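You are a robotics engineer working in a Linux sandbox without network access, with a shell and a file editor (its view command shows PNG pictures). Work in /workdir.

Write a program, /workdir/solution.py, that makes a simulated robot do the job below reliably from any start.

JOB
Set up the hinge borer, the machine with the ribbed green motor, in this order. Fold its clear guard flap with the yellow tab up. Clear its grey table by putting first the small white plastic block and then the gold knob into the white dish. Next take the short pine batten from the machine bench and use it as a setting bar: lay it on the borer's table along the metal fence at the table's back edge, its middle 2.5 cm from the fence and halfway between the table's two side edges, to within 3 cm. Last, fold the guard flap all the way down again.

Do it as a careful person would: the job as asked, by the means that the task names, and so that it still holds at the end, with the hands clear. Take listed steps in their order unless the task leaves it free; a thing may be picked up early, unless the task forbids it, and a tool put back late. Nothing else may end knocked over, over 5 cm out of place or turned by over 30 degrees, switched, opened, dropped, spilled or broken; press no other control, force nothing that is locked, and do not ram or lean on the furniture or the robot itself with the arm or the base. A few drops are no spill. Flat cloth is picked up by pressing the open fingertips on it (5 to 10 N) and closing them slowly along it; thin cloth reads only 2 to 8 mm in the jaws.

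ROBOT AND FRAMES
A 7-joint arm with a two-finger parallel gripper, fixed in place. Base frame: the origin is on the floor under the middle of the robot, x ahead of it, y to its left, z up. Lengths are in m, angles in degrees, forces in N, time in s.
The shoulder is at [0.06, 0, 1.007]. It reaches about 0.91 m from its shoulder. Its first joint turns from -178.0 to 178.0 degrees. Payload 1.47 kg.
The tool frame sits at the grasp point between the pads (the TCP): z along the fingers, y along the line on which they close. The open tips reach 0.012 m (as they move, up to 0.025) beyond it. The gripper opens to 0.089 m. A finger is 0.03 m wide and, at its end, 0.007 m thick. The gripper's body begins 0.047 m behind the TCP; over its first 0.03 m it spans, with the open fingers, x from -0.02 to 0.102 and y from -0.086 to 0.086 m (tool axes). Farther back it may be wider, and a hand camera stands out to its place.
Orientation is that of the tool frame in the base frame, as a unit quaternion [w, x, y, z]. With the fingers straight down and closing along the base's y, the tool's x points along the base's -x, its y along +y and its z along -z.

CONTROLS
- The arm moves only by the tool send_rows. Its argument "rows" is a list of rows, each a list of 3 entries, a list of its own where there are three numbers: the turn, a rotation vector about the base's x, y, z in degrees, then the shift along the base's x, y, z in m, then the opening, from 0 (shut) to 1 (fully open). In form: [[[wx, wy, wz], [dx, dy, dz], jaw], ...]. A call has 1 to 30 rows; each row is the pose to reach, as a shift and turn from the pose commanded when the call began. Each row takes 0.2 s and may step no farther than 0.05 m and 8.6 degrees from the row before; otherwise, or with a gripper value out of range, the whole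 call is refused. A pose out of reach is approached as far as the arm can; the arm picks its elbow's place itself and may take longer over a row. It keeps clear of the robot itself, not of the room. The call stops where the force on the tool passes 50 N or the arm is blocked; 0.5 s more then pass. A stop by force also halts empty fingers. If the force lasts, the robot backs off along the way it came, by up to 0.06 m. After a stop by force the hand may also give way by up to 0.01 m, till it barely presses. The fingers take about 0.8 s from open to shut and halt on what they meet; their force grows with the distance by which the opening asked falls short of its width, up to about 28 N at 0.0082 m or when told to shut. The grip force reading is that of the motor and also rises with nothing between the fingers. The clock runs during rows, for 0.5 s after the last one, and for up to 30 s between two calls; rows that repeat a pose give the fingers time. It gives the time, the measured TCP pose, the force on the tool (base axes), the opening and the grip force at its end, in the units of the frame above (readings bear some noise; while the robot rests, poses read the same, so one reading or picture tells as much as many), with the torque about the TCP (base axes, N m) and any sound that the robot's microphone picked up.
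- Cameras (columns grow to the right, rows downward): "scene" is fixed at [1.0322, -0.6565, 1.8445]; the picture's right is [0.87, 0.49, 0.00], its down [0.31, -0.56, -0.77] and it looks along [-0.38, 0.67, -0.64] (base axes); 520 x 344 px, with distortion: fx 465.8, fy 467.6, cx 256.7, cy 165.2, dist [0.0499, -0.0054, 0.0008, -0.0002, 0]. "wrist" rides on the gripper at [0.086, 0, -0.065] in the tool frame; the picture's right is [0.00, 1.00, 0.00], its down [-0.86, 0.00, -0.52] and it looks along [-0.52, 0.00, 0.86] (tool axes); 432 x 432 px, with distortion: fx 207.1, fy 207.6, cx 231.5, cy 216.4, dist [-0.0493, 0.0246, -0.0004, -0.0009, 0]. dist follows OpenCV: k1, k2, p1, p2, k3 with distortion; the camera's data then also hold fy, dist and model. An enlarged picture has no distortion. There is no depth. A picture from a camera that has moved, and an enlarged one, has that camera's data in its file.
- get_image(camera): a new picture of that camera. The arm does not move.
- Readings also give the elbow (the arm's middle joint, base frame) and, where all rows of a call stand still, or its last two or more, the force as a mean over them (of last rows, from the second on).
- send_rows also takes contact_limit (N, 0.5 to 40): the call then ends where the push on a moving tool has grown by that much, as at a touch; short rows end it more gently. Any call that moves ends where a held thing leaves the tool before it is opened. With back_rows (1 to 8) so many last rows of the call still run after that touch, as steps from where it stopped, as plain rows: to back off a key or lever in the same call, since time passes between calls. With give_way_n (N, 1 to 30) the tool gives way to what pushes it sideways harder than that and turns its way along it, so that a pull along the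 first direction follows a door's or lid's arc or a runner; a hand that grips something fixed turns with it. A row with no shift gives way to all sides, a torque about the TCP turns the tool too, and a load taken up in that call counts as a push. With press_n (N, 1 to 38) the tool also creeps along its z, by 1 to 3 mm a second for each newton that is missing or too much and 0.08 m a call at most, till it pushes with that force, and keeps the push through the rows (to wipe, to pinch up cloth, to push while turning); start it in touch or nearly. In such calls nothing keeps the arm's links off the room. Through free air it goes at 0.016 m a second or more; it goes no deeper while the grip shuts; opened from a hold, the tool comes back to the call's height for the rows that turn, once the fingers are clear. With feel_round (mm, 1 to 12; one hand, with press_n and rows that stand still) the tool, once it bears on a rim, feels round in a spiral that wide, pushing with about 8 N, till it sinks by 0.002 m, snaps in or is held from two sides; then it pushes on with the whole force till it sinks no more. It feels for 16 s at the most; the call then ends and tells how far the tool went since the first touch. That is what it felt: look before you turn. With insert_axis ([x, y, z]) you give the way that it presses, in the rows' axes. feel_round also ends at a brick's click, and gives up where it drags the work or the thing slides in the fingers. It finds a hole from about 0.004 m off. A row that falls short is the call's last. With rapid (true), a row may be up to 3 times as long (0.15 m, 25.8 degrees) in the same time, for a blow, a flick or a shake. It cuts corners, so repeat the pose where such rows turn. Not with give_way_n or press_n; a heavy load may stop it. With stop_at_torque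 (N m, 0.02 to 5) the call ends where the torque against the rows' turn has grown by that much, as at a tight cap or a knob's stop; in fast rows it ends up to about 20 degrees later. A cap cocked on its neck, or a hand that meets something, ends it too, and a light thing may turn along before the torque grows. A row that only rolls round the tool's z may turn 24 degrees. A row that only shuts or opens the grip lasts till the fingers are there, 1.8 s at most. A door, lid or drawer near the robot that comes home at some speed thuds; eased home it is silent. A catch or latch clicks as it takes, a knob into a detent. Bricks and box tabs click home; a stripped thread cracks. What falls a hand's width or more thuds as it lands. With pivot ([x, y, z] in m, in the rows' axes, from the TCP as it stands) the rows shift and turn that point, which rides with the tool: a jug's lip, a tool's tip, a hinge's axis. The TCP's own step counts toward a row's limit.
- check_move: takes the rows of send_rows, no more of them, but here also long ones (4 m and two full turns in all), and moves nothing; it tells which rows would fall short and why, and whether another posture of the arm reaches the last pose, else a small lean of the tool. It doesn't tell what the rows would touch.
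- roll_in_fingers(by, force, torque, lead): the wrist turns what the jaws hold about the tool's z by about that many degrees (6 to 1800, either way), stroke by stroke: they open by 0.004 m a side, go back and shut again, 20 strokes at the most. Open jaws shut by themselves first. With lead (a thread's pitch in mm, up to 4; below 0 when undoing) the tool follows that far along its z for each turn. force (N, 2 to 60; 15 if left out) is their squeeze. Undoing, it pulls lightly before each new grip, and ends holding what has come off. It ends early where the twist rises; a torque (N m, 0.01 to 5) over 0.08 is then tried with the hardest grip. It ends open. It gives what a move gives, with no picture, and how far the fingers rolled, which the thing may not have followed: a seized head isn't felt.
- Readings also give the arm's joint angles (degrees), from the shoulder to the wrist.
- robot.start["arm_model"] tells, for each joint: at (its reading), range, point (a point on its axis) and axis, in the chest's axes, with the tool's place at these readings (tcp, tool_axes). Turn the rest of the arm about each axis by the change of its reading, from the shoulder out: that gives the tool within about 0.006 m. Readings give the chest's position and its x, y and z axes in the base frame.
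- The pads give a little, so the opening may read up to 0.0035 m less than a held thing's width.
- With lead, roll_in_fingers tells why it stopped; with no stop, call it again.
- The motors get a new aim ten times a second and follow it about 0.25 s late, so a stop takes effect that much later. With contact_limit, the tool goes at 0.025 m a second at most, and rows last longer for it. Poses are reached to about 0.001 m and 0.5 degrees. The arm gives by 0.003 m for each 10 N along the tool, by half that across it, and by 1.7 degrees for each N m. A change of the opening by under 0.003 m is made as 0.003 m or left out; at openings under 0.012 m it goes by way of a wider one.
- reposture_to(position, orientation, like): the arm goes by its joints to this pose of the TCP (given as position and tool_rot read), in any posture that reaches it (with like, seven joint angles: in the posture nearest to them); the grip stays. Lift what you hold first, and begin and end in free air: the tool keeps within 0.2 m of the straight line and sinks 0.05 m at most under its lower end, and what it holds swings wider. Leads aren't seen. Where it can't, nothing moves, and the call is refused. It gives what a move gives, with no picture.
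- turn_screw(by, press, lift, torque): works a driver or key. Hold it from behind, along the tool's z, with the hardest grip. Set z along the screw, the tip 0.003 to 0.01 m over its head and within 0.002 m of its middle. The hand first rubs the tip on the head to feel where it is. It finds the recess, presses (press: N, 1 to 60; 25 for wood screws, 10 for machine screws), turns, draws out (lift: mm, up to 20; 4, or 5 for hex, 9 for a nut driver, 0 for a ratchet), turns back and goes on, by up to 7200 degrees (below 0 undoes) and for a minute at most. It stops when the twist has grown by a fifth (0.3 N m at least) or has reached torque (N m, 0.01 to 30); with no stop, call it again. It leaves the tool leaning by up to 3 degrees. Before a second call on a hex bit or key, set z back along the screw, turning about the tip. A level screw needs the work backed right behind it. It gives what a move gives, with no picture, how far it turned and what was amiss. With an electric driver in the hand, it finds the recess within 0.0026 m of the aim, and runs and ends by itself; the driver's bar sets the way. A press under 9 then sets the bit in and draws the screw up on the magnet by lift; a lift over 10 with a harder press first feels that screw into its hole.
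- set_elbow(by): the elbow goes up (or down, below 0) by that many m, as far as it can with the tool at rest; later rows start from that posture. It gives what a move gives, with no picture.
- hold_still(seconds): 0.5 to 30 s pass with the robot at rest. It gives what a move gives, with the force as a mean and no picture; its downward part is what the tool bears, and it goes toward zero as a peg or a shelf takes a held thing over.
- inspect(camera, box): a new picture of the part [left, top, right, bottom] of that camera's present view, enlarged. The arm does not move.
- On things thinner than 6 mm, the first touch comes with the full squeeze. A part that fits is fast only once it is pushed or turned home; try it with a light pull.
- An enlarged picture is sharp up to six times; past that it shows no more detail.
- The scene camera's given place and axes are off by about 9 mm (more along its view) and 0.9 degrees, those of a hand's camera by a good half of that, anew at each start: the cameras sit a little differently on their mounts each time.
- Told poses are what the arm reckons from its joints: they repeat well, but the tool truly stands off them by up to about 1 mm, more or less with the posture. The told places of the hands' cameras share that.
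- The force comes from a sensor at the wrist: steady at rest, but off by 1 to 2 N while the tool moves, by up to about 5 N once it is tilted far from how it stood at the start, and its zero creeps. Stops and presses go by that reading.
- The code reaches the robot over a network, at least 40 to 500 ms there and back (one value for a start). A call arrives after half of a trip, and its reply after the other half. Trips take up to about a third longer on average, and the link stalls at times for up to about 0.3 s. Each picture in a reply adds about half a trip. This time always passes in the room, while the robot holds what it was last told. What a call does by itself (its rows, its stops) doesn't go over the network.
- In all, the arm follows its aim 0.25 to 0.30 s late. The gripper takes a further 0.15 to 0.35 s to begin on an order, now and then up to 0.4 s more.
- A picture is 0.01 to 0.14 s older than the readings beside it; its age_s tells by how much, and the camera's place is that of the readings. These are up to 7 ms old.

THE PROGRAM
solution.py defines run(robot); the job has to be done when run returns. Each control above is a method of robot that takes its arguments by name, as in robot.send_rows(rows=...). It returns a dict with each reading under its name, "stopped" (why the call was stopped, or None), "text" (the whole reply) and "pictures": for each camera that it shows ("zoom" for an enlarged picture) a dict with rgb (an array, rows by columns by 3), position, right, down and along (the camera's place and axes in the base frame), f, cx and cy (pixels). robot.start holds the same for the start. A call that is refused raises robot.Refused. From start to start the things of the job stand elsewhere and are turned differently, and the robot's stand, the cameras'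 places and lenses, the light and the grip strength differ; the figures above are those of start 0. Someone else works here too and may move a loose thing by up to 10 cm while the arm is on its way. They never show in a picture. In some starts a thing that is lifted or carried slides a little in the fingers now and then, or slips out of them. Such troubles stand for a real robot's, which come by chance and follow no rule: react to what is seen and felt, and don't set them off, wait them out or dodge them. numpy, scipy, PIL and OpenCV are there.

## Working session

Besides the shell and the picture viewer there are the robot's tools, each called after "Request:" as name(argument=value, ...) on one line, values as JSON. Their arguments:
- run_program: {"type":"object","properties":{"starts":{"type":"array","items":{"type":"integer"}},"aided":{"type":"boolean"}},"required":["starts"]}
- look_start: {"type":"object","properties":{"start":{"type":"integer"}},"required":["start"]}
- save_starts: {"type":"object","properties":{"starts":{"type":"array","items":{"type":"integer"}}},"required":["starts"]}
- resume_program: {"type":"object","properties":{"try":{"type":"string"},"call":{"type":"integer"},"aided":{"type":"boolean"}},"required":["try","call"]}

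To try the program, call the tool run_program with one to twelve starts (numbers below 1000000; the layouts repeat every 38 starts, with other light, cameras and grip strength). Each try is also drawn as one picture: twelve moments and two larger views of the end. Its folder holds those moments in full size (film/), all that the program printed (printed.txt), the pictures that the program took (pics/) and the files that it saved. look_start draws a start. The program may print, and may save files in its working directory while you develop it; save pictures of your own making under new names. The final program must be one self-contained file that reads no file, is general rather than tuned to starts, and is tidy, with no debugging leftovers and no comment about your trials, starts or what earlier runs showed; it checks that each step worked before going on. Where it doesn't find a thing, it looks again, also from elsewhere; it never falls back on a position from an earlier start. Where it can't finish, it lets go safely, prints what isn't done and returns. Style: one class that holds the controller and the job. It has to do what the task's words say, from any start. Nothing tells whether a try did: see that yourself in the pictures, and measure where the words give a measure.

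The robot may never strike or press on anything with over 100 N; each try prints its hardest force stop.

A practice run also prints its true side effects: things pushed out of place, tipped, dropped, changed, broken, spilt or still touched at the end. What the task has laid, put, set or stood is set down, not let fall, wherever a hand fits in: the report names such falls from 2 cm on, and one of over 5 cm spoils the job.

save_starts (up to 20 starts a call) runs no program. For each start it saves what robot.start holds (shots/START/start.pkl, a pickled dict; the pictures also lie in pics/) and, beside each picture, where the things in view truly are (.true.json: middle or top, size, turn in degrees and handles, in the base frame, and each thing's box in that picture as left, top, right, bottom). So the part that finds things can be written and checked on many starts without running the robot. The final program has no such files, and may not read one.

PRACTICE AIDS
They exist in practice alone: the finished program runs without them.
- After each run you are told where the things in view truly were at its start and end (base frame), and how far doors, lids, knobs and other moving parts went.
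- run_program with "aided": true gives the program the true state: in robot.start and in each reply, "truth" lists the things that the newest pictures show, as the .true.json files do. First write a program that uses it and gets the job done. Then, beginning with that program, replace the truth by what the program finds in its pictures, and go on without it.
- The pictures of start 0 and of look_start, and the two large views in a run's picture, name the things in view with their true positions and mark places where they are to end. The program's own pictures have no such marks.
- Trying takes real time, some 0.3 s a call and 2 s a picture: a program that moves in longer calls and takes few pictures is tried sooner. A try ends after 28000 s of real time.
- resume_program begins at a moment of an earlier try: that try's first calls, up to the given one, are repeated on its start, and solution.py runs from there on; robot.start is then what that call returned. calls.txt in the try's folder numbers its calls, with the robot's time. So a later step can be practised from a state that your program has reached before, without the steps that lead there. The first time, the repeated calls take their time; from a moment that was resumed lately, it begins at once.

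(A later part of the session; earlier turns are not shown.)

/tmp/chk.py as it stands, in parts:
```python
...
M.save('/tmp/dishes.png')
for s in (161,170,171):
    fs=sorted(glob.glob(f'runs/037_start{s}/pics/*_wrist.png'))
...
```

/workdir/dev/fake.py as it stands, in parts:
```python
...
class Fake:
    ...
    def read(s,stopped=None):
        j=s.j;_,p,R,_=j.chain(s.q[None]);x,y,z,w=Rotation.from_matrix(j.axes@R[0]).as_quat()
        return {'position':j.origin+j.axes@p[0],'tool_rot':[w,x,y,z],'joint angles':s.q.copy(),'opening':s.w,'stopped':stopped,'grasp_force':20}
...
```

Request:
run_program(starts=[217,186,187,188,189,190,191,192,193,194,195,196], aided=false)

```text
start 217: the program ran to its end; ended at 283 s after 137 calls; force stops 0; side effects: none; picture: runs/039_start217/film.png
truly, at the start (base frame, m): hinge borer guard middle [0.677, -0.05, 1.071], turned to -0.0 degrees (shut 0.0, open 100.0); corner block middle [0.589, -0.259, 0.95], turned -162.0 degrees; trinket dish middle [0.483, -0.54, 0.892], turned -79.0 degrees; door knob middle [0.615, 0.064, 0.952], turned -75.0 degrees; pine batten middle [0.733, -0.445, 0.894], turned 180.0 degrees; hinge borer table top [0.668, -0.05, 0.94], turned -90.0 degrees
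truly, at the end (base frame, m): hinge borer guard middle [0.677, -0.05, 1.071], turned to 0.0 degrees (shut 0.0, open 100.0); corner block middle [0.466, -0.538, 0.898], turned 178.0 degrees; trinket dish middle [0.482, -0.54, 0.892], turned -79.0 degrees; door knob middle [0.504, -0.531, 0.898], turned -76.0 degrees; pine batten middle [0.74, -0.051, 0.954], turned 90.0 degrees; hinge borer table top [0.668, -0.05, 0.94], turned -90.0 degrees; hinge borer spindle middle [0.745, -0.05, 1.058], turned to 0.0 degrees (shut 0.0, open 360.0); stay unit middle [0.526, 0.3, 0.927], turned 90.0 degrees; hinge borer head middle [0.826, -0.05, 1.193], slid to -0.0 (shut 0.0, open 0.075); spare bits drawer middle [0.596, -0.008, 0.75], slid to 0.0 (shut 0.0, open 0.338)
truly, parts that move: hinge borer guard turns from 0 (shut) to 100 (open) degrees: -0 at the start, -0 to 100 on the way, 0 at the end; pillar drill guard turns from 0 (shut) to 95 (open) degrees: 90 at the start, 90 to 90 on the way, 90 at the end; hinge borer switch turns from 0 (shut) to 50 (open) degrees: -0 at the start, -0 to -0 on the way, -0 at the end; pillar drill spindle turns from 0 (shut) to 360 (open) degrees: 0 at the start, 0 to 0 on the way, 0 at the end; pillar drill quill slides from 0 (shut) to 70 (open) mm: -0 at the start, -0 to -0 on the way, -0 at the end; pillar drill switch turns from 0 (shut) to 50 (open) degrees: -0 at the start, -0 to -0 on the way, -0 at the end; edge tape drawer slides from 0 (shut) to 338 (open) mm: 0 at the start, 0 to 0 on the way, 0 at the end; hinge borer spindle turns from 0 (shut) to 360 (open) degrees: 0 at the start, 0 to 0 on the way, 0 at the end

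start 186: the program ran to its end; ended at 310 s after 156 calls; force stops 0; side effects: none; picture: runs/039_start186/film.png
truly, at the start (base frame, m): hinge borer guard middle [0.089, 0.655, 1.071], turned to -0.0 degrees (shut 0.0, open 100.0); corner block middle [0.112, 0.492, 0.95], turned 154.0 degrees; trinket dish middle [0.326, 0.156, 0.892], turned 158.0 degrees; door knob middle [0.034, 0.617, 0.952], turned 43.0 degrees; pine batten middle [0.451, 0.488, 0.894], turned -135.0 degrees; hinge borer table top [0.083, 0.649, 0.94], turned -45.0 degrees; pillar drill spindle middle [0.566, 0.24, 1.217], turned to 0.0 degrees (shut 0.0, open 360.0); pillar drill quill middle [0.563, 0.238, 1.266], slid to -0.0 (shut 0.0, open 0.07); hinge borer switch middle [0.319, 0.595, 1.004], turned to -0.0 degrees (shut 0.0, open 50.0)
truly, at the end (base frame, m): hinge borer guard middle [0.089, 0.655, 1.071], turned to 0.0 degrees (shut 0.0, open 100.0); corner block middle [0.323, 0.165, 0.898], turned 106.0 degrees; trinket dish middle [0.326, 0.155, 0.892], turned 158.0 degrees; door knob middle [0.334, 0.143, 0.9], turned -73.0 degrees; pine batten middle [0.136, 0.698, 0.954], turned 135.0 degrees; hinge borer table top [0.083, 0.649, 0.94], turned -45.0 degrees; hinge borer spindle middle [0.138, 0.704, 1.058], turned to 0.0 degrees (shut 0.0, open 360.0); hinge borer head middle [0.195, 0.761, 1.193], slid to -0.0 (shut 0.0, open 0.075); hinge borer switch middle [0.319, 0.595, 1.004], turned to -0.0 degrees (shut 0.0, open 50.0); hinge borer feed lever middle [0.284, 0.619, 1.509], turned to -0.0 degrees (shut 0.0, open 50.0)
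truly, parts that move: hinge borer guard turns from 0 (shut) to 100 (open) degrees: -0 at the start, -0 to 100 on the way, 0 at the end; pillar drill spindle turns from 0 (shut) to 360 (open) degrees: 0 at the start, 0 to 0 on the way, 0 at the end; pillar drill quill slides from 0 (shut) to 70 (open) mm: -0 at the start, -0 to -0 on the way, -0 at the end; hinge borer switch turns from 0 (shut) to 50 (open) degrees: -0 at the start, -0 to -0 on the way, -0 at the end; edge tape drawer slides from 0 (shut) to 338 (open) mm: 0 at the start, 0 to 0 on the way, 0 at the end; hinge borer spindle turns from 0 (shut) to 360 (open) degrees: 0 at the start, 0 to 0 on the way, 0 at the end; hinge borer head slides from 0 (shut) to 75 (open) mm: -0 at the start, -0 to -0 on the way, -0 at the end; hinge borer feed lever turns from 0 (shut) to 50 (open) degrees: -0 at the start, -0 to -0 on the way, -0 at the end

start 187: the program ran to its end; ended at 375 s after 184 calls; force stops 0; side effects: none; picture: runs/039_start187/film.png
truly, at the start (base frame, m): hinge borer guard middle [0.627, 0.1, 1.071], turned to -0.0 degrees (shut 0.0, open 100.0); corner block middle [0.557, -0.088, 0.95], turned -78.0 degrees; trinket dish middle [0.464, -0.411, 0.892], turned 169.0 degrees; door knob middle [0.62, 0.242, 0.952], turned 68.0 degrees; pine batten middle [0.59, -0.204, 0.894], turned -180.0 degrees; hinge borer table top [0.617, 0.1, 0.94], turned -90.0 degrees
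truly, at the end (base frame, m): hinge borer guard middle [0.626, 0.1, 1.071], turned to 0.2 degrees (shut 0.0, open 100.0); corner block middle [0.459, -0.418, 0.898], turned -113.0 degrees; trinket dish middle [0.464, -0.409, 0.892], turned 168.0 degrees; door knob middle [0.467, -0.392, 0.9], turned -17.0 degrees; pine batten middle [0.691, 0.102, 0.954], turned -90.0 degrees; hinge borer table top [0.617, 0.1, 0.94], turned -90.0 degrees; hinge borer spindle middle [0.695, 0.1, 1.058], turned to 0.0 degrees (shut 0.0, open 360.0); stay unit middle [0.469, 0.45, 0.927], turned 90.0 degrees; hinge borer head middle [0.776, 0.1, 1.193], slid to -0.0 (shut 0.0, open 0.075); spare bits drawer middle [0.546, 0.143, 0.75], slid to 0.0 (shut 0.0, open 0.338)
truly, parts that move: hinge borer guard turns from 0 (shut) to 100 (open) degrees: -0 at the start, -0 to 100 on the way, 0.2 at the end; pillar drill guard turns from 0 (shut) to 95 (open) degrees: 90 at the start, 90 to 90 on the way, 90 at the end; pillar drill switch turns from 0 (shut) to 50 (open) degrees: -0 at the start, -0 to -0 on the way, -0 at the end; pillar drill quill slides from 0 (shut) to 70 (open) mm: -0 at the start, -0 to -0 on the way, -0 at the end; pillar drill spindle turns from 0 (shut) to 360 (open) degrees: 0 at the start, 0 to 0 on the way, 0 at the end; hinge borer switch turns from 0 (shut) to 50 (open) degrees: -0 at the start, -0 to -0 on the way, -0 at the end; edge tape drawer slides from 0 (shut) to 338 (open) mm: 0 at the start, 0 to 0 on the way, 0 at the end; hinge borer spindle turns from 0 (shut) to 360 (open) degrees: 0 at the start, 0 to 0 on the way, 0 at the end
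The knob slipped out of the fingers and is looked for again.

start 188: the program ran to its end; ended at 389 s after 171 calls; force stops 0; side effects: none; picture: runs/039_start188/film.png
truly, at the start (base frame, m): hinge borer guard middle [0.576, 0.25, 1.071], turned to -0.0 degrees (shut 0.0, open 100.0); corner block middle [0.467, 0.136, 0.95], turned 104.0 degrees; trinket dish middle [0.414, -0.336, 0.892], turned -95.0 degrees; door knob middle [0.572, 0.436, 0.952], turned -58.0 degrees; pine batten middle [0.627, -0.178, 0.894], turned -180.0 degrees; hinge borer table top [0.567, 0.25, 0.94], turned -90.0 degrees; pillar drill guard middle [0.533, -0.38, 1.254], turned to 90.0 degrees (shut 0.0, open 95.0)
truly, at the end (base frame, m): hinge borer guard middle [0.576, 0.25, 1.071], turned to 0.0 degrees (shut 0.0, open 100.0); corner block middle [0.428, -0.33, 0.898], turned 18.0 degrees; trinket dish middle [0.412, -0.335, 0.892], turned -97.0 degrees; door knob middle [0.393, -0.338, 0.9], turned -78.0 degrees; pine batten middle [0.64, 0.249, 0.954], turned -90.0 degrees; hinge borer table top [0.567, 0.25, 0.94], turned -90.0 degrees; hinge borer head middle [0.726, 0.25, 1.193], slid to -0.0 (shut 0.0, open 0.075); hinge borer switch middle [0.696, 0.045, 1.004], turned to -0.0 degrees (shut 0.0, open 50.0); spare bits drawer middle [0.496, 0.293, 0.75], slid to 0.0 (shut 0.0, open 0.338)
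truly, parts that move: hinge borer guard turns from 0 (shut) to 100 (open) degrees: -0 at the start, -0 to 100 on the way, 0 at the end; pillar drill guard turns from 0 (shut) to 95 (open) degrees: 90 at the start, 90 to 90 on the way, 90 at the end; edge tape drawer slides from 0 (shut) to 338 (open) mm: 0 at the start, 0 to 0 on the way, 0 at the end; hinge borer spindle turns from 0 (shut) to 360 (open) degrees: 0 at the start, 0 to 0 on the way, 0 at the end; pillar drill spindle turns from 0 (shut) to 360 (open) degrees: 0 at the start, 0 to 0 on the way, 0 at the end; hinge borer switch turns from 0 (shut) to 50 (open) degrees: -0 at the start, -0 to -0 on the way, -0 at the end; hinge borer head slides from 0 (shut) to 75 (open) mm: -0 at the start, -0 to -0 on the way, -0 at the end; spare bits drawer slides from 0 (shut) to 338 (open) mm: 0 at the start, 0 to 0 on the way, 0 at the end

start 189: the program ran to its end; ended at 277 s after 149 calls; force stops 0; side effects: none; picture: runs/039_start189/film.png
truly, at the start (base frame, m): hinge borer guard middle [0.577, 0.0, 1.071], turned to -0.0 degrees (shut 0.0, open 100.0); corner block middle [0.549, -0.183, 0.95], turned 100.0 degrees; trinket dish middle [0.409, -0.583, 0.892], turned 51.0 degrees; door knob middle [0.488, 0.14, 0.952], turned -18.0 degrees; pine batten middle [0.667, -0.408, 0.894], turned -180.0 degrees; hinge borer table top [0.567, 0.0, 0.94], turned -90.0 degrees; hinge borer head middle [0.726, 0.0, 1.193], slid to -0.0 (shut 0.0, open 0.075); hinge borer feed lever middle [0.689, -0.163, 1.509], turned to -0.0 degrees (shut 0.0, open 50.0); hinge borer switch middle [0.697, -0.205, 1.004], turned to -0.0 degrees (shut 0.0, open 50.0)
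truly, at the end (base frame, m): hinge borer guard middle [0.577, 0.0, 1.071], turned to 0.0 degrees (shut 0.0, open 100.0); corner block middle [0.416, -0.574, 0.898], turned 61.0 degrees; trinket dish middle [0.408, -0.581, 0.892], turned 51.0 degrees; door knob middle [0.403, -0.596, 0.9], turned -32.0 degrees; pine batten middle [0.639, 0.001, 0.954], turned -90.0 degrees; hinge borer table top [0.567, 0.0, 0.94], turned -90.0 degrees; stay unit middle [0.45, 0.379, 0.927], turned 90.0 degrees; hinge borer head middle [0.726, 0.0, 1.193], slid to -0.0 (shut 0.0, open 0.075); spare bits drawer middle [0.496, 0.043, 0.75], slid to 0.0 (shut 0.0, open 0.338)
truly, parts that move: hinge borer guard turns from 0 (shut) to 100 (open) degrees: -0 at the start, -0 to 100 on the way, 0 at the end; hinge borer head slides from 0 (shut) to 75 (open) mm: -0 at the start, -0 to -0 on the way, -0 at the end; hinge borer feed lever turns from 0 (shut) to 50 (open) degrees: -0 at the start, -0 to -0 on the way, -0 at the end; hinge borer switch turns from 0 (shut) to 50 (open) degrees: -0 at the start, -0 to -0 on the way, -0 at the end; pillar drill guard turns from 0 (shut) to 95 (open) degrees: 90 at the start, 90 to 90 on the way, 90 at the end; pillar drill switch turns from 0 (shut) to 50 (open) degrees: -0 at the start, -0 to -0 on the way, -0 at the end; pillar drill quill slides from 0 (shut) to 70 (open) mm: -0 at the start, -0 to -0 on the way, -0 at the end; pillar drill feed lever turns from 0 (shut) to 80 (open) degrees: -0 at the start, -0 to -0 on the way, -0 at the end

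start 190: the program ran to its end; ended at 266 s after 135 calls; force stops 0; side effects: none; picture: runs/039_start190/film.png
truly, at the start (base frame, m): hinge borer guard middle [0.514, 0.443, 1.071], turned to -0.0 degrees (shut 0.0, open 100.0); corner block middle [0.639, 0.358, 0.95], turned -164.0 degrees; trinket dish middle [0.746, -0.052, 0.892], turned -140.0 degrees; door knob middle [0.334, 0.52, 0.952], turned 131.0 degrees; pine batten middle [0.826, 0.164, 0.894], turned -135.0 degrees; hinge borer table top [0.507, 0.437, 0.94], turned -45.0 degrees
truly, at the end (base frame, m): hinge borer guard middle [0.514, 0.443, 1.071], turned to 0.0 degrees (shut 0.0, open 100.0); trinket dish middle [0.746, -0.052, 0.892], turned -140.0 degrees; pine batten middle [0.559, 0.488, 0.954], turned -45.0 degrees; hinge borer table top [0.507, 0.437, 0.94], turned -45.0 degrees; hinge borer spindle middle [0.562, 0.491, 1.058], turned to 0.0 degrees (shut 0.0, open 360.0); stay unit middle [0.197, 0.58, 0.927], turned 135.0 degrees; hinge borer head middle [0.619, 0.549, 1.193], slid to -0.0 (shut 0.0, open 0.075); spare bits drawer middle [0.427, 0.416, 0.75], slid to 0.0 (shut 0.0, open 0.338)
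truly, parts that move: hinge borer guard turns from 0 (shut) to 100 (open) degrees: -0 at the start, -0 to 99.7 on the way, 0 at the end; pillar drill guard turns from 0 (shut) to 95 (open) degrees: 90 at the start, 90 to 90 on the way, 90 at the end; pillar drill spindle turns from 0 (shut) to 360 (open) degrees: 0 at the start, 0 to 0 on the way, 0 at the end; hinge borer switch turns from 0 (shut) to 50 (open) degrees: -0 at the start, -0 to -0 on the way, -0 at the end; pillar drill quill slides from 0 (shut) to 70 (open) mm: -0 at the start, -0 to -0 on the way, -0 at the end; edge tape drawer slides from 0 (shut) to 338 (open) mm: 0 at the start, 0 to 0 on the way, 0 at the end; hinge borer spindle turns from 0 (shut) to 360 (open) degrees: 0 at the start, 0 to 0 on the way, 0 at the end; hinge borer head slides from 0 (shut) to 75 (open) mm: -0 at the start, -0 to -0 on the way, -0 at the end

start 191: the program ran to its end; ended at 315 s after 147 calls; force stops 0; side effects: none; picture: runs/039_start191/film.png
truly, at the start (base frame, m): hinge borer guard middle [0.514, 0.302, 1.071], turned to -0.0 degrees (shut 0.0, open 100.0); corner block middle [0.484, 0.313, 0.95], turned -119.0 degrees; trinket dish middle [0.692, -0.132, 0.892], turned -5.0 degrees; door knob middle [0.469, 0.391, 0.952], turned -7.0 degrees; pine batten middle [0.815, 0.105, 0.894], turned -135.0 degrees; hinge borer table top [0.507, 0.295, 0.94], turned -45.0 degrees
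truly, at the end (base frame, m): hinge borer guard middle [0.514, 0.302, 1.071], turned to 0.0 degrees (shut 0.0, open 100.0); corner block middle [0.68, -0.136, 0.898], turned -178.0 degrees; trinket dish middle [0.692, -0.132, 0.892], turned -5.0 degrees; door knob middle [0.712, -0.13, 0.9], turned -88.0 degrees; pine batten middle [0.558, 0.347, 0.954], turned 135.0 degrees; hinge borer table top [0.507, 0.295, 0.94], turned -45.0 degrees; hinge borer spindle middle [0.562, 0.35, 1.058], turned to 0.0 degrees (shut 0.0, open 360.0); hinge borer head middle [0.619, 0.407, 1.193], slid to -0.0 (shut 0.0, open 0.075); spare bits drawer middle [0.427, 0.275, 0.75], slid to 0.0 (shut 0.0, open 0.338); stay unit middle [0.16, 0.477, 0.927], turned 135.0 degrees
truly, parts that move: hinge borer guard turns from 0 (shut) to 100 (open) degrees: -0 at the start, -0 to 100 on the way, 0 at the end; pillar drill guard turns from 0 (shut) to 95 (open) degrees: 90 at the start, 90 to 90 on the way, 90 at the end; hinge borer switch turns from 0 (shut) to 50 (open) degrees: -0 at the start, -0 to -0 on the way, -0 at the end; pillar drill spindle turns from 0 (shut) to 360 (open) degrees: 0 at the start, 0 to 0 on the way, 0 at the end; pillar drill quill slides from 0 (shut) to 70 (open) mm: -0 at the start, -0 to -0 on the way, -0 at the end; hinge borer spindle turns from 0 (shut) to 360 (open) degrees: 0 at the start, 0 to 0 on the way, 0 at the end; edge tape drawer slides from 0 (shut) to 338 (open) mm: 0 at the start, 0 to 0 on the way, 0 at the end; hinge borer head slides from 0 (shut) to 75 (open) mm: -0 at the start, -0 to -0 on the way, -0 at the end

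start 192: the program ran to its end; ended at 293 s after 158 calls; force stops 0; side effects: none; picture: runs/039_start192/film.png
truly, at the start (base frame, m): hinge borer guard middle [0.577, 0.05, 1.071], turned to -0.0 degrees (shut 0.0, open 100.0); corner block middle [0.574, -0.142, 0.95], turned -86.0 degrees; trinket dish middle [0.395, -0.419, 0.892], turned 149.0 degrees; door knob middle [0.51, 0.105, 0.952], turned 50.0 degrees; pine batten middle [0.516, -0.298, 0.894], turned -180.0 degrees; hinge borer table top [0.567, 0.05, 0.94], turned -90.0 degrees; hinge borer spindle middle [0.645, 0.05, 1.058], turned to 0.0 degrees (shut 0.0, open 360.0); hinge borer head middle [0.726, 0.05, 1.193], slid to -0.0 (shut 0.0, open 0.075); stay unit middle [0.406, 0.4, 0.927], turned 90.0 degrees
truly, at the end (base frame, m): hinge borer guard middle [0.576, 0.05, 1.071], turned to 0.1 degrees (shut 0.0, open 100.0); corner block middle [0.388, -0.426, 0.898], turned -119.0 degrees; trinket dish middle [0.396, -0.418, 0.892], turned 149.0 degrees; door knob middle [0.417, -0.408, 0.899], turned -120.0 degrees; pine batten middle [0.64, 0.051, 0.954], turned 90.0 degrees; hinge borer table top [0.567, 0.05, 0.94], turned -90.0 degrees; hinge borer spindle middle [0.645, 0.05, 1.058], turned to 0.0 degrees (shut 0.0, open 360.0); stay unit middle [0.406, 0.4, 0.927], turned 90.0 degrees; hinge borer head middle [0.726, 0.05, 1.193], slid to -0.0 (shut 0.0, open 0.075); spare bits drawer middle [0.496, 0.093, 0.75], slid to 0.0 (shut 0.0, open 0.338)
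truly, parts that move: hinge borer guard turns from 0 (shut) to 100 (open) degrees: -0 at the start, -0 to 100 on the way, 0.1 at the end; hinge borer spindle turns from 0 (shut) to 360 (open) degrees: 0 at the start, 0 to 0 on the way, 0 at the end; hinge borer head slides from 0 (shut) to 75 (open) mm: -0 at the start, -0 to -0 on the way, -0 at the end; hinge borer switch turns from 0 (shut) to 50 (open) degrees: -0 at the start, -0 to -0 on the way, -0 at the end; hinge borer feed lever turns from 0 (shut) to 50 (open) degrees: -0 at the start, -0 to -0 on the way, -0 at the end; pillar drill guard turns from 0 (shut) to 95 (open) degrees: 90 at the start, 90 to 90 on the way, 90 at the end; pillar drill switch turns from 0 (shut) to 50 (open) degrees: -0 at the start, -0 to -0 on the way, -0 at the end; pillar drill quill slides from 0 (shut) to 70 (open) mm: -0 at the start, -0 to -0 on the way, -0 at the end
The knob slipped out of the fingers and is looked for again.

start 193: the program ran to its end; ended at 299 s after 143 calls; force stops 0; side effects: none; picture: runs/039_start193/film.png
truly, at the start (base frame, m): hinge borer guard middle [0.577, 0.0, 1.071], turned to -0.0 degrees (shut 0.0, open 100.0); corner block middle [0.501, -0.199, 0.95], turned 56.0 degrees; trinket dish middle [0.442, -0.46, 0.892], turned 103.0 degrees; door knob middle [0.519, 0.078, 0.952], turned 51.0 degrees; pine batten middle [0.527, -0.352, 0.894], turned 180.0 degrees; hinge borer table top [0.568, 0.0, 0.94], turned -90.0 degrees; hinge borer spindle middle [0.645, 0.0, 1.058], turned to 0.0 degrees (shut 0.0, open 360.0); hinge borer head middle [0.726, 0.0, 1.193], slid to -0.0 (shut 0.0, open 0.075); hinge borer switch middle [0.696, -0.205,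 1.004], turned to -0.0 degrees (shut 0.0, open 50.0)
truly, at the end (base frame, m): hinge borer guard middle [0.577, 0.0, 1.071], turned to 0.0 degrees (shut 0.0, open 100.0); corner block middle [0.428, -0.467, 0.898], turned 34.0 degrees; trinket dish middle [0.441, -0.46, 0.892], turned 104.0 degrees; door knob middle [0.457, -0.451, 0.9], turned -70.0 degrees; pine batten middle [0.641, 0.002, 0.954], turned 90.0 degrees; hinge borer table top [0.568, 0.0, 0.94], turned -90.0 degrees; hinge borer spindle middle [0.645, 0.0, 1.058], turned to 0.0 degrees (shut 0.0, open 360.0); stay unit middle [0.406, 0.35, 0.927], turned 90.0 degrees; hinge borer head middle [0.726, 0.0, 1.193], slid to -0.0 (shut 0.0, open 0.075); spare bits drawer middle [0.496, 0.042, 0.75], slid to 0.0 (shut 0.0, open 0.338)
truly, parts that move: hinge borer guard turns from 0 (shut) to 100 (open) degrees: -0 at the start, -0 to 98.3 on the way, 0 at the end; hinge borer spindle turns from 0 (shut) to 360 (open) degrees: 0 at the start, 0 to 0 on the way, 0 at the end; hinge borer head slides from 0 (shut) to 75 (open) mm: -0 at the start, -0 to -0 on the way, -0 at the end; hinge borer switch turns from 0 (shut) to 50 (open) degrees: -0 at the start, -0 to -0 on the way, -0 at the end; pillar drill guard turns from 0 (shut) to 95 (open) degrees: 90 at the start, 90 to 90 on the way, 90 at the end; pillar drill switch turns from 0 (shut) to 50 (open) degrees: -0 at the start, -0 to -0 on the way, -0 at the end; pillar drill quill slides from 0 (shut) to 70 (open) mm: -0 at the start, -0 to -0 on the way, -0 at the end; pillar drill spindle turns from 0 (shut) to 360 (open) degrees: 0 at the start, 0 to 0 on the way, 0 at the end
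The dish caught on the fingers and is put back.

start 194: the program ran to its end; ended at 310 s after 147 calls; force stops 0; side effects: none; picture: runs/039_start194/film.png
truly, at the start (base frame, m): hinge borer guard middle [0.514, -0.302, 1.071], turned to -0.0 degrees (shut 0.0, open 100.0); corner block middle [0.491, -0.38, 0.95], turned -100.0 degrees; trinket dish middle [0.123, -0.532, 0.892], turned -78.0 degrees; door knob middle [0.63, -0.275, 0.952], turned 137.0 degrees; pine batten middle [0.31, -0.699, 0.894], turned 135.0 degrees; hinge borer table top [0.507, -0.295, 0.94], turned -135.0 degrees; hinge borer spindle middle [0.562, -0.35, 1.058], turned to 0.0 degrees (shut 0.0, open 360.0); hinge borer head middle [0.619, -0.407, 1.193], slid to -0.0 (shut 0.0, open 0.075)
truly, at the end (base frame, m): hinge borer guard middle [0.514, -0.302, 1.071], turned to 0.0 degrees (shut 0.0, open 100.0); corner block middle [0.113, -0.537, 0.898], turned -139.0 degrees; trinket dish middle [0.123, -0.532, 0.892], turned -78.0 degrees; door knob middle [0.137, -0.522, 0.9], turned 39.0 degrees; pine batten middle [0.558, -0.348, 0.954], turned -135.0 degrees; hinge borer table top [0.507, -0.295, 0.94], turned -135.0 degrees; hinge borer spindle middle [0.562, -0.35, 1.058], turned to 0.0 degrees (shut 0.0, open 360.0); hinge borer head middle [0.619, -0.407, 1.193], slid to -0.0 (shut 0.0, open 0.075); spare bits drawer middle [0.487, -0.215, 0.75], slid to 0.0 (shut 0.0, open 0.338); hinge borer switch middle [0.453, -0.531, 1.004], turned to -0.0 degrees (shut 0.0, open 50.0); stay unit middle [0.682, 0.025, 0.927], turned 45.0 degrees
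truly, parts that move: hinge borer guard turns from 0 (shut) to 100 (open) degrees: -0 at the start, -0 to 100 on the way, 0 at the end; hinge borer spindle turns from 0 (shut) to 360 (open) degrees: 0 at the start, 0 to 0 on the way, 0 at the end; hinge borer head slides from 0 (shut) to 75 (open) mm: -0 at the start, -0 to -0 on the way, -0 at the end; hinge borer switch turns from 0 (shut) to 50 (open) degrees: -0 at the start, -0 to -0 on the way, -0 at the end; pillar drill spindle turns from 0 (shut) to 360 (open) degrees: 0 at the start, 0 to 0 on the way, 0 at the end; edge tape drawer slides from 0 (shut) to 338 (open) mm: 0 at the start, 0 to 0 on the way, 0 at the end; spare bits drawer slides from 0 (shut) to 338 (open) mm: 0 at the start, 0 to 0 on the way, 0 at the end

start 195: the program ran to its end; ended at 266 s after 128 calls; force stops 0; side effects: none; picture: runs/039_start195/film.png
truly, at the start (base frame, m): hinge borer guard middle [0.677, -0.05, 1.071], turned to -0.0 degrees (shut 0.0, open 100.0); corner block middle [0.629, -0.1, 0.95], turned 77.0 degrees; trinket dish middle [0.497, -0.479, 0.892], turned -66.0 degrees; door knob middle [0.655, 0.082, 0.952], turned 86.0 degrees; pine batten middle [0.741, -0.498, 0.894], turned 180.0 degrees; hinge borer table top [0.668, -0.05, 0.94], turned -90.0 degrees
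truly, at the end (base frame, m): hinge borer guard middle [0.677, -0.05, 1.071], turned to 0.0 degrees (shut 0.0, open 100.0); corner block middle [0.508, -0.468, 0.898], turned 47.0 degrees; trinket dish middle [0.497, -0.479, 0.892], turned -66.0 degrees; door knob middle [0.487, -0.483, 0.9], turned 138.0 degrees; pine batten middle [0.74, -0.053, 0.954], turned 90.0 degrees; hinge borer table top [0.668, -0.05, 0.94], turned -90.0 degrees; hinge borer spindle middle [0.745, -0.05, 1.058], turned to 0.0 degrees (shut 0.0, open 360.0); stay unit middle [0.527, 0.3, 0.927], turned 90.0 degrees; hinge borer head middle [0.826, -0.05, 1.193], slid to -0.0 (shut 0.0, open 0.075); spare bits drawer middle [0.596, -0.008, 0.75], slid to 0.0 (shut 0.0, open 0.338)
truly, parts that move: hinge borer guard turns from 0 (shut) to 100 (open) degrees: -0 at the start, -0 to 99.4 on the way, 0 at the end; hinge borer switch turns from 0 (shut) to 50 (open) degrees: -0 at the start, -0 to -0 on the way, -0 at the end; pillar drill spindle turns from 0 (shut) to 360 (open) degrees: 0 at the start, 0 to 0 on the way, 0 at the end; edge tape drawer slides from 0 (shut) to 338 (open) mm: 0 at the start, 0 to 0 on the way, 0 at the end; hinge borer spindle turns from 0 (shut) to 360 (open) degrees: 0 at the start, 0 to 0 on the way, 0 at the end; hinge borer head slides from 0 (shut) to 75 (open) mm: -0 at the start, -0 to -0 on the way, -0 at the end; spare bits drawer slides from 0 (shut) to 338 (open) mm: 0 at the start, 0 to 0 on the way, 0 at the end

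start 196: the program ran to its end; ended at 326 s after 154 calls; force stops 0; side effects: none; picture: runs/039_start196/film.png
truly, at the start (base frame, m): hinge borer guard middle [0.584, -0.372, 1.071], turned to -0.0 degrees (shut 0.0, open 100.0); corner block middle [0.438, -0.398, 0.95], turned -118.0 degrees; trinket dish middle [0.199, -0.578, 0.892], turned 60.0 degrees; door knob middle [0.671, -0.329, 0.952], turned -122.0 degrees; pine batten middle [0.41, -0.778, 0.894], turned 135.0 degrees; hinge borer table top [0.578, -0.366, 0.94], turned -135.0 degrees
truly, at the end (base frame, m): hinge borer guard middle [0.584, -0.372, 1.071], turned to 0.1 degrees (shut 0.0, open 100.0); corner block middle [0.185, -0.579, 0.898], turned -177.0 degrees; trinket dish middle [0.198, -0.578, 0.892], turned 61.0 degrees; door knob middle [0.21, -0.58, 0.9], turned 177.0 degrees; pine batten middle [0.63, -0.417, 0.954], turned -135.0 degrees; hinge borer table top [0.578, -0.366, 0.94], turned -135.0 degrees; hinge borer spindle middle [0.633, -0.421, 1.058], turned to 0.0 degrees (shut 0.0, open 360.0); hinge borer head middle [0.69, -0.478, 1.193], slid to -0.0 (shut 0.0, open 0.075); hinge borer switch middle [0.524, -0.602, 1.004], turned to -0.0 degrees (shut 0.0, open 50.0); spare bits drawer middle [0.558, -0.286, 0.75], slid to 0.0 (shut 0.0, open 0.338)
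truly, parts that move: hinge borer guard turns from 0 (shut) to 100 (open) degrees: -0 at the start, -0 to 100 on the way, 0.1 at the end; pillar drill spindle turns from 0 (shut) to 360 (open) degrees: 0 at the start, 0 to 0 on the way, 0 at the end; edge tape drawer slides from 0 (shut) to 338 (open) mm: 0 at the start, 0 to 0 on the way, 0 at the end; hinge borer switch turns from 0 (shut) to 50 (open) degrees: -0 at the start, -0 to -0 on the way, -0 at the end; hinge borer spindle turns from 0 (shut) to 360 (open) degrees: 0 at the start, 0 to 0 on the way, 0 at the end; hinge borer head slides from 0 (shut) to 75 (open) mm: -0 at the start, -0 to -0 on the way, -0 at the end; spare bits drawer slides from 0 (shut) to 338 (open) mm: 0 at the start, 0 to 0 on the way, 0 at the end; pillar drill quill slides from 0 (shut) to 70 (open) mm: -0 at the start, -0 to -0 on the way, -0 at the end
The block slipped out of the fingers and is looked for again.
```

```bash
cd /workdir && python3 - <<'E'
s=open('/tmp/chk.py').read().split("for s in (161")[0]
import re
s=re.sub(r"dish=\{.*\}","dish={217:(0.482,-0.54),186:(0.326,0.155),187:(0.464,-0.409),188:(0.412,-0.335),189:(0.408,-0.581),190:(0.746,-0.052),191:(0.692,-0.132),192:(0.396,-0.418),193:(0.441,-0.46),194:(0.123,-0.532),195:(0.497,-0.479),196:(0.198,-0.578)}",s).replace('037_','039_')
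exec(s)
E
grep -n "hold_still" runs/039_start193/calls.txt | cut -d: -f2 | tr '\n' ';'; echo; sed -n '40,62p' runs/039_start193/calls.txt | tr '\n' ';'
```

```text
43 108.8 s hold_still;48 116.9 s hold_still;73 163.5 s hold_still;78 172.1 s hold_still;
40 105.7 s send_rows;41 106.0 s get_image;42 107.5 s send_rows;43 108.8 s hold_still;44 111.3 s send_rows;45 112.4 s send_rows;46 114.2 s send_rows;47 115.7 s send_rows;48 116.9 s hold_still;49 119.3 s send_rows;50 121.2 s send_rows;51 122.4 s send_rows;52 124.0 s send_rows;53 125.3 s send_rows;54 127.1 s send_rows;55 129.0 s send_rows;56 129.2 s get_image;57 132.6 s send_rows;58 134.6 s reposture_to;59 136.8 s reposture_to;60 138.3 s reposture_to;61 139.6 s reposture_to;62 141.9 s reposture_to;
```

View /tmp/dishes.png

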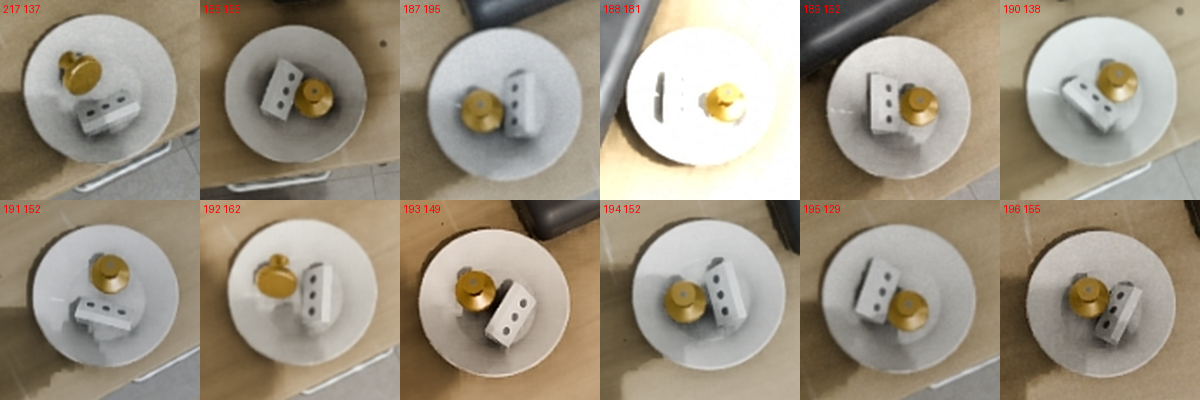

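```bash
cd /workdir && cat > solution.py <<'E'
def run(robot):
    r = robot.start
    print(r['position'], r['opening'], r.get('mean force'))
    print([(t['name'], t['centre'], t['tilt']) for t in robot.get_image(camera='wrist').get('truth') or [] if t['name'] in ('corner block','trinket dish')])
E
```

```text
(no output)
```

Request:
resume_program(try="runs/039_start193", call=48, aided=true)

```text
start 193: the program ran to its end; ended at 117 s after 1 calls; force stops 0; side effects: none; picture: runs/040_start193/film.png
truly, at the start (base frame, m): hinge borer guard middle [0.577, 0.0, 1.071], turned to -0.0 degrees (shut 0.0, open 100.0); corner block middle [0.501, -0.199, 0.95], turned 56.0 degrees; trinket dish middle [0.442, -0.46, 0.892], turned 103.0 degrees; door knob middle [0.519, 0.078, 0.952], turned 51.0 degrees; pine batten middle [0.527, -0.352, 0.894], turned 180.0 degrees; hinge borer table top [0.568, 0.0, 0.94], turned -90.0 degrees; hinge borer spindle middle [0.645, 0.0, 1.058], turned to 0.0 degrees (shut 0.0, open 360.0); hinge borer head middle [0.726, 0.0, 1.193], slid to -0.0 (shut 0.0, open 0.075); hinge borer switch middle [0.696, -0.205, 1.004], turned to -0.0 degrees (shut 0.0, open 50.0)
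truly, at the end (base frame, m): hinge borer guard middle [0.546, 0.0, 1.112], turned to 97.8 degrees (shut 0.0, open 100.0); corner block middle [0.425, -0.468, 0.898], turned 28.0 degrees; trinket dish middle [0.441, -0.46, 0.892], turned 104.0 degrees; door knob middle [0.519, 0.078, 0.952], turned 51.0 degrees; pine batten middle [0.527, -0.352, 0.894], turned 180.0 degrees; hinge borer table top [0.568, 0.0, 0.94], turned -90.0 degrees; pillar drill guard middle [0.533, -0.63, 1.254], turned to 90.0 degrees (shut 0.0, open 95.0); pillar drill spindle middle [0.62, -0.63, 1.217], turned to 0.0 degrees (shut 0.0, open 360.0); hinge borer switch middle [0.696, -0.205, 1.004], turned to -0.0 degrees (shut 0.0, open 50.0); pillar drill quill middle [0.617, -0.63, 1.266], slid to -0.0 (shut 0.0, open 0.07)
truly, parts that move: hinge borer guard turns from 0 (shut) to 100 (open) degrees: -0 at the start, -0 to 98.3 on the way, 97.8 at the end; hinge borer spindle turns from 0 (shut) to 360 (open) degrees: 0 at the start, 0 to 0 on the way, 0 at the end; hinge borer head slides from 0 (shut) to 75 (open) mm: -0 at the start, -0 to -0 on the way, -0 at the end; hinge borer switch turns from 0 (shut) to 50 (open) degrees: -0 at the start, -0 to -0 on the way, -0 at the end; pillar drill guard turns from 0 (shut) to 95 (open) degrees: 90 at the start, 90 to 90 on the way, 90 at the end; pillar drill switch turns from 0 (shut) to 50 (open) degrees: -0 at the start, -0 to -0 on the way, -0 at the end; pillar drill quill slides from 0 (shut) to 70 (open) mm: -0 at the start, -0 to -0 on the way, -0 at the end; pillar drill spindle turns from 0 (shut) to 360 (open) degrees: 0 at the start, 0 to 0 on the way, 0 at the end
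[0.4285, -0.4659, 0.932] 0.048 [0.37, -0.14, -0.55]
[('corner block', [0.425, -0.468, 0.898], 0), ('trinket dish', [0.441, -0.46, 0.892], 0)]
```

```bash
cd /workdir && cp dev/final_v4.py solution.py && cmp solution.py runs/039_start217/solution.py && echo "solution.py = tested build" && python3 -m py_compile solution.py && grep -c -i -E "truth|pickle|open\(" solution.py
```

```text
solution.py = tested build
0
```

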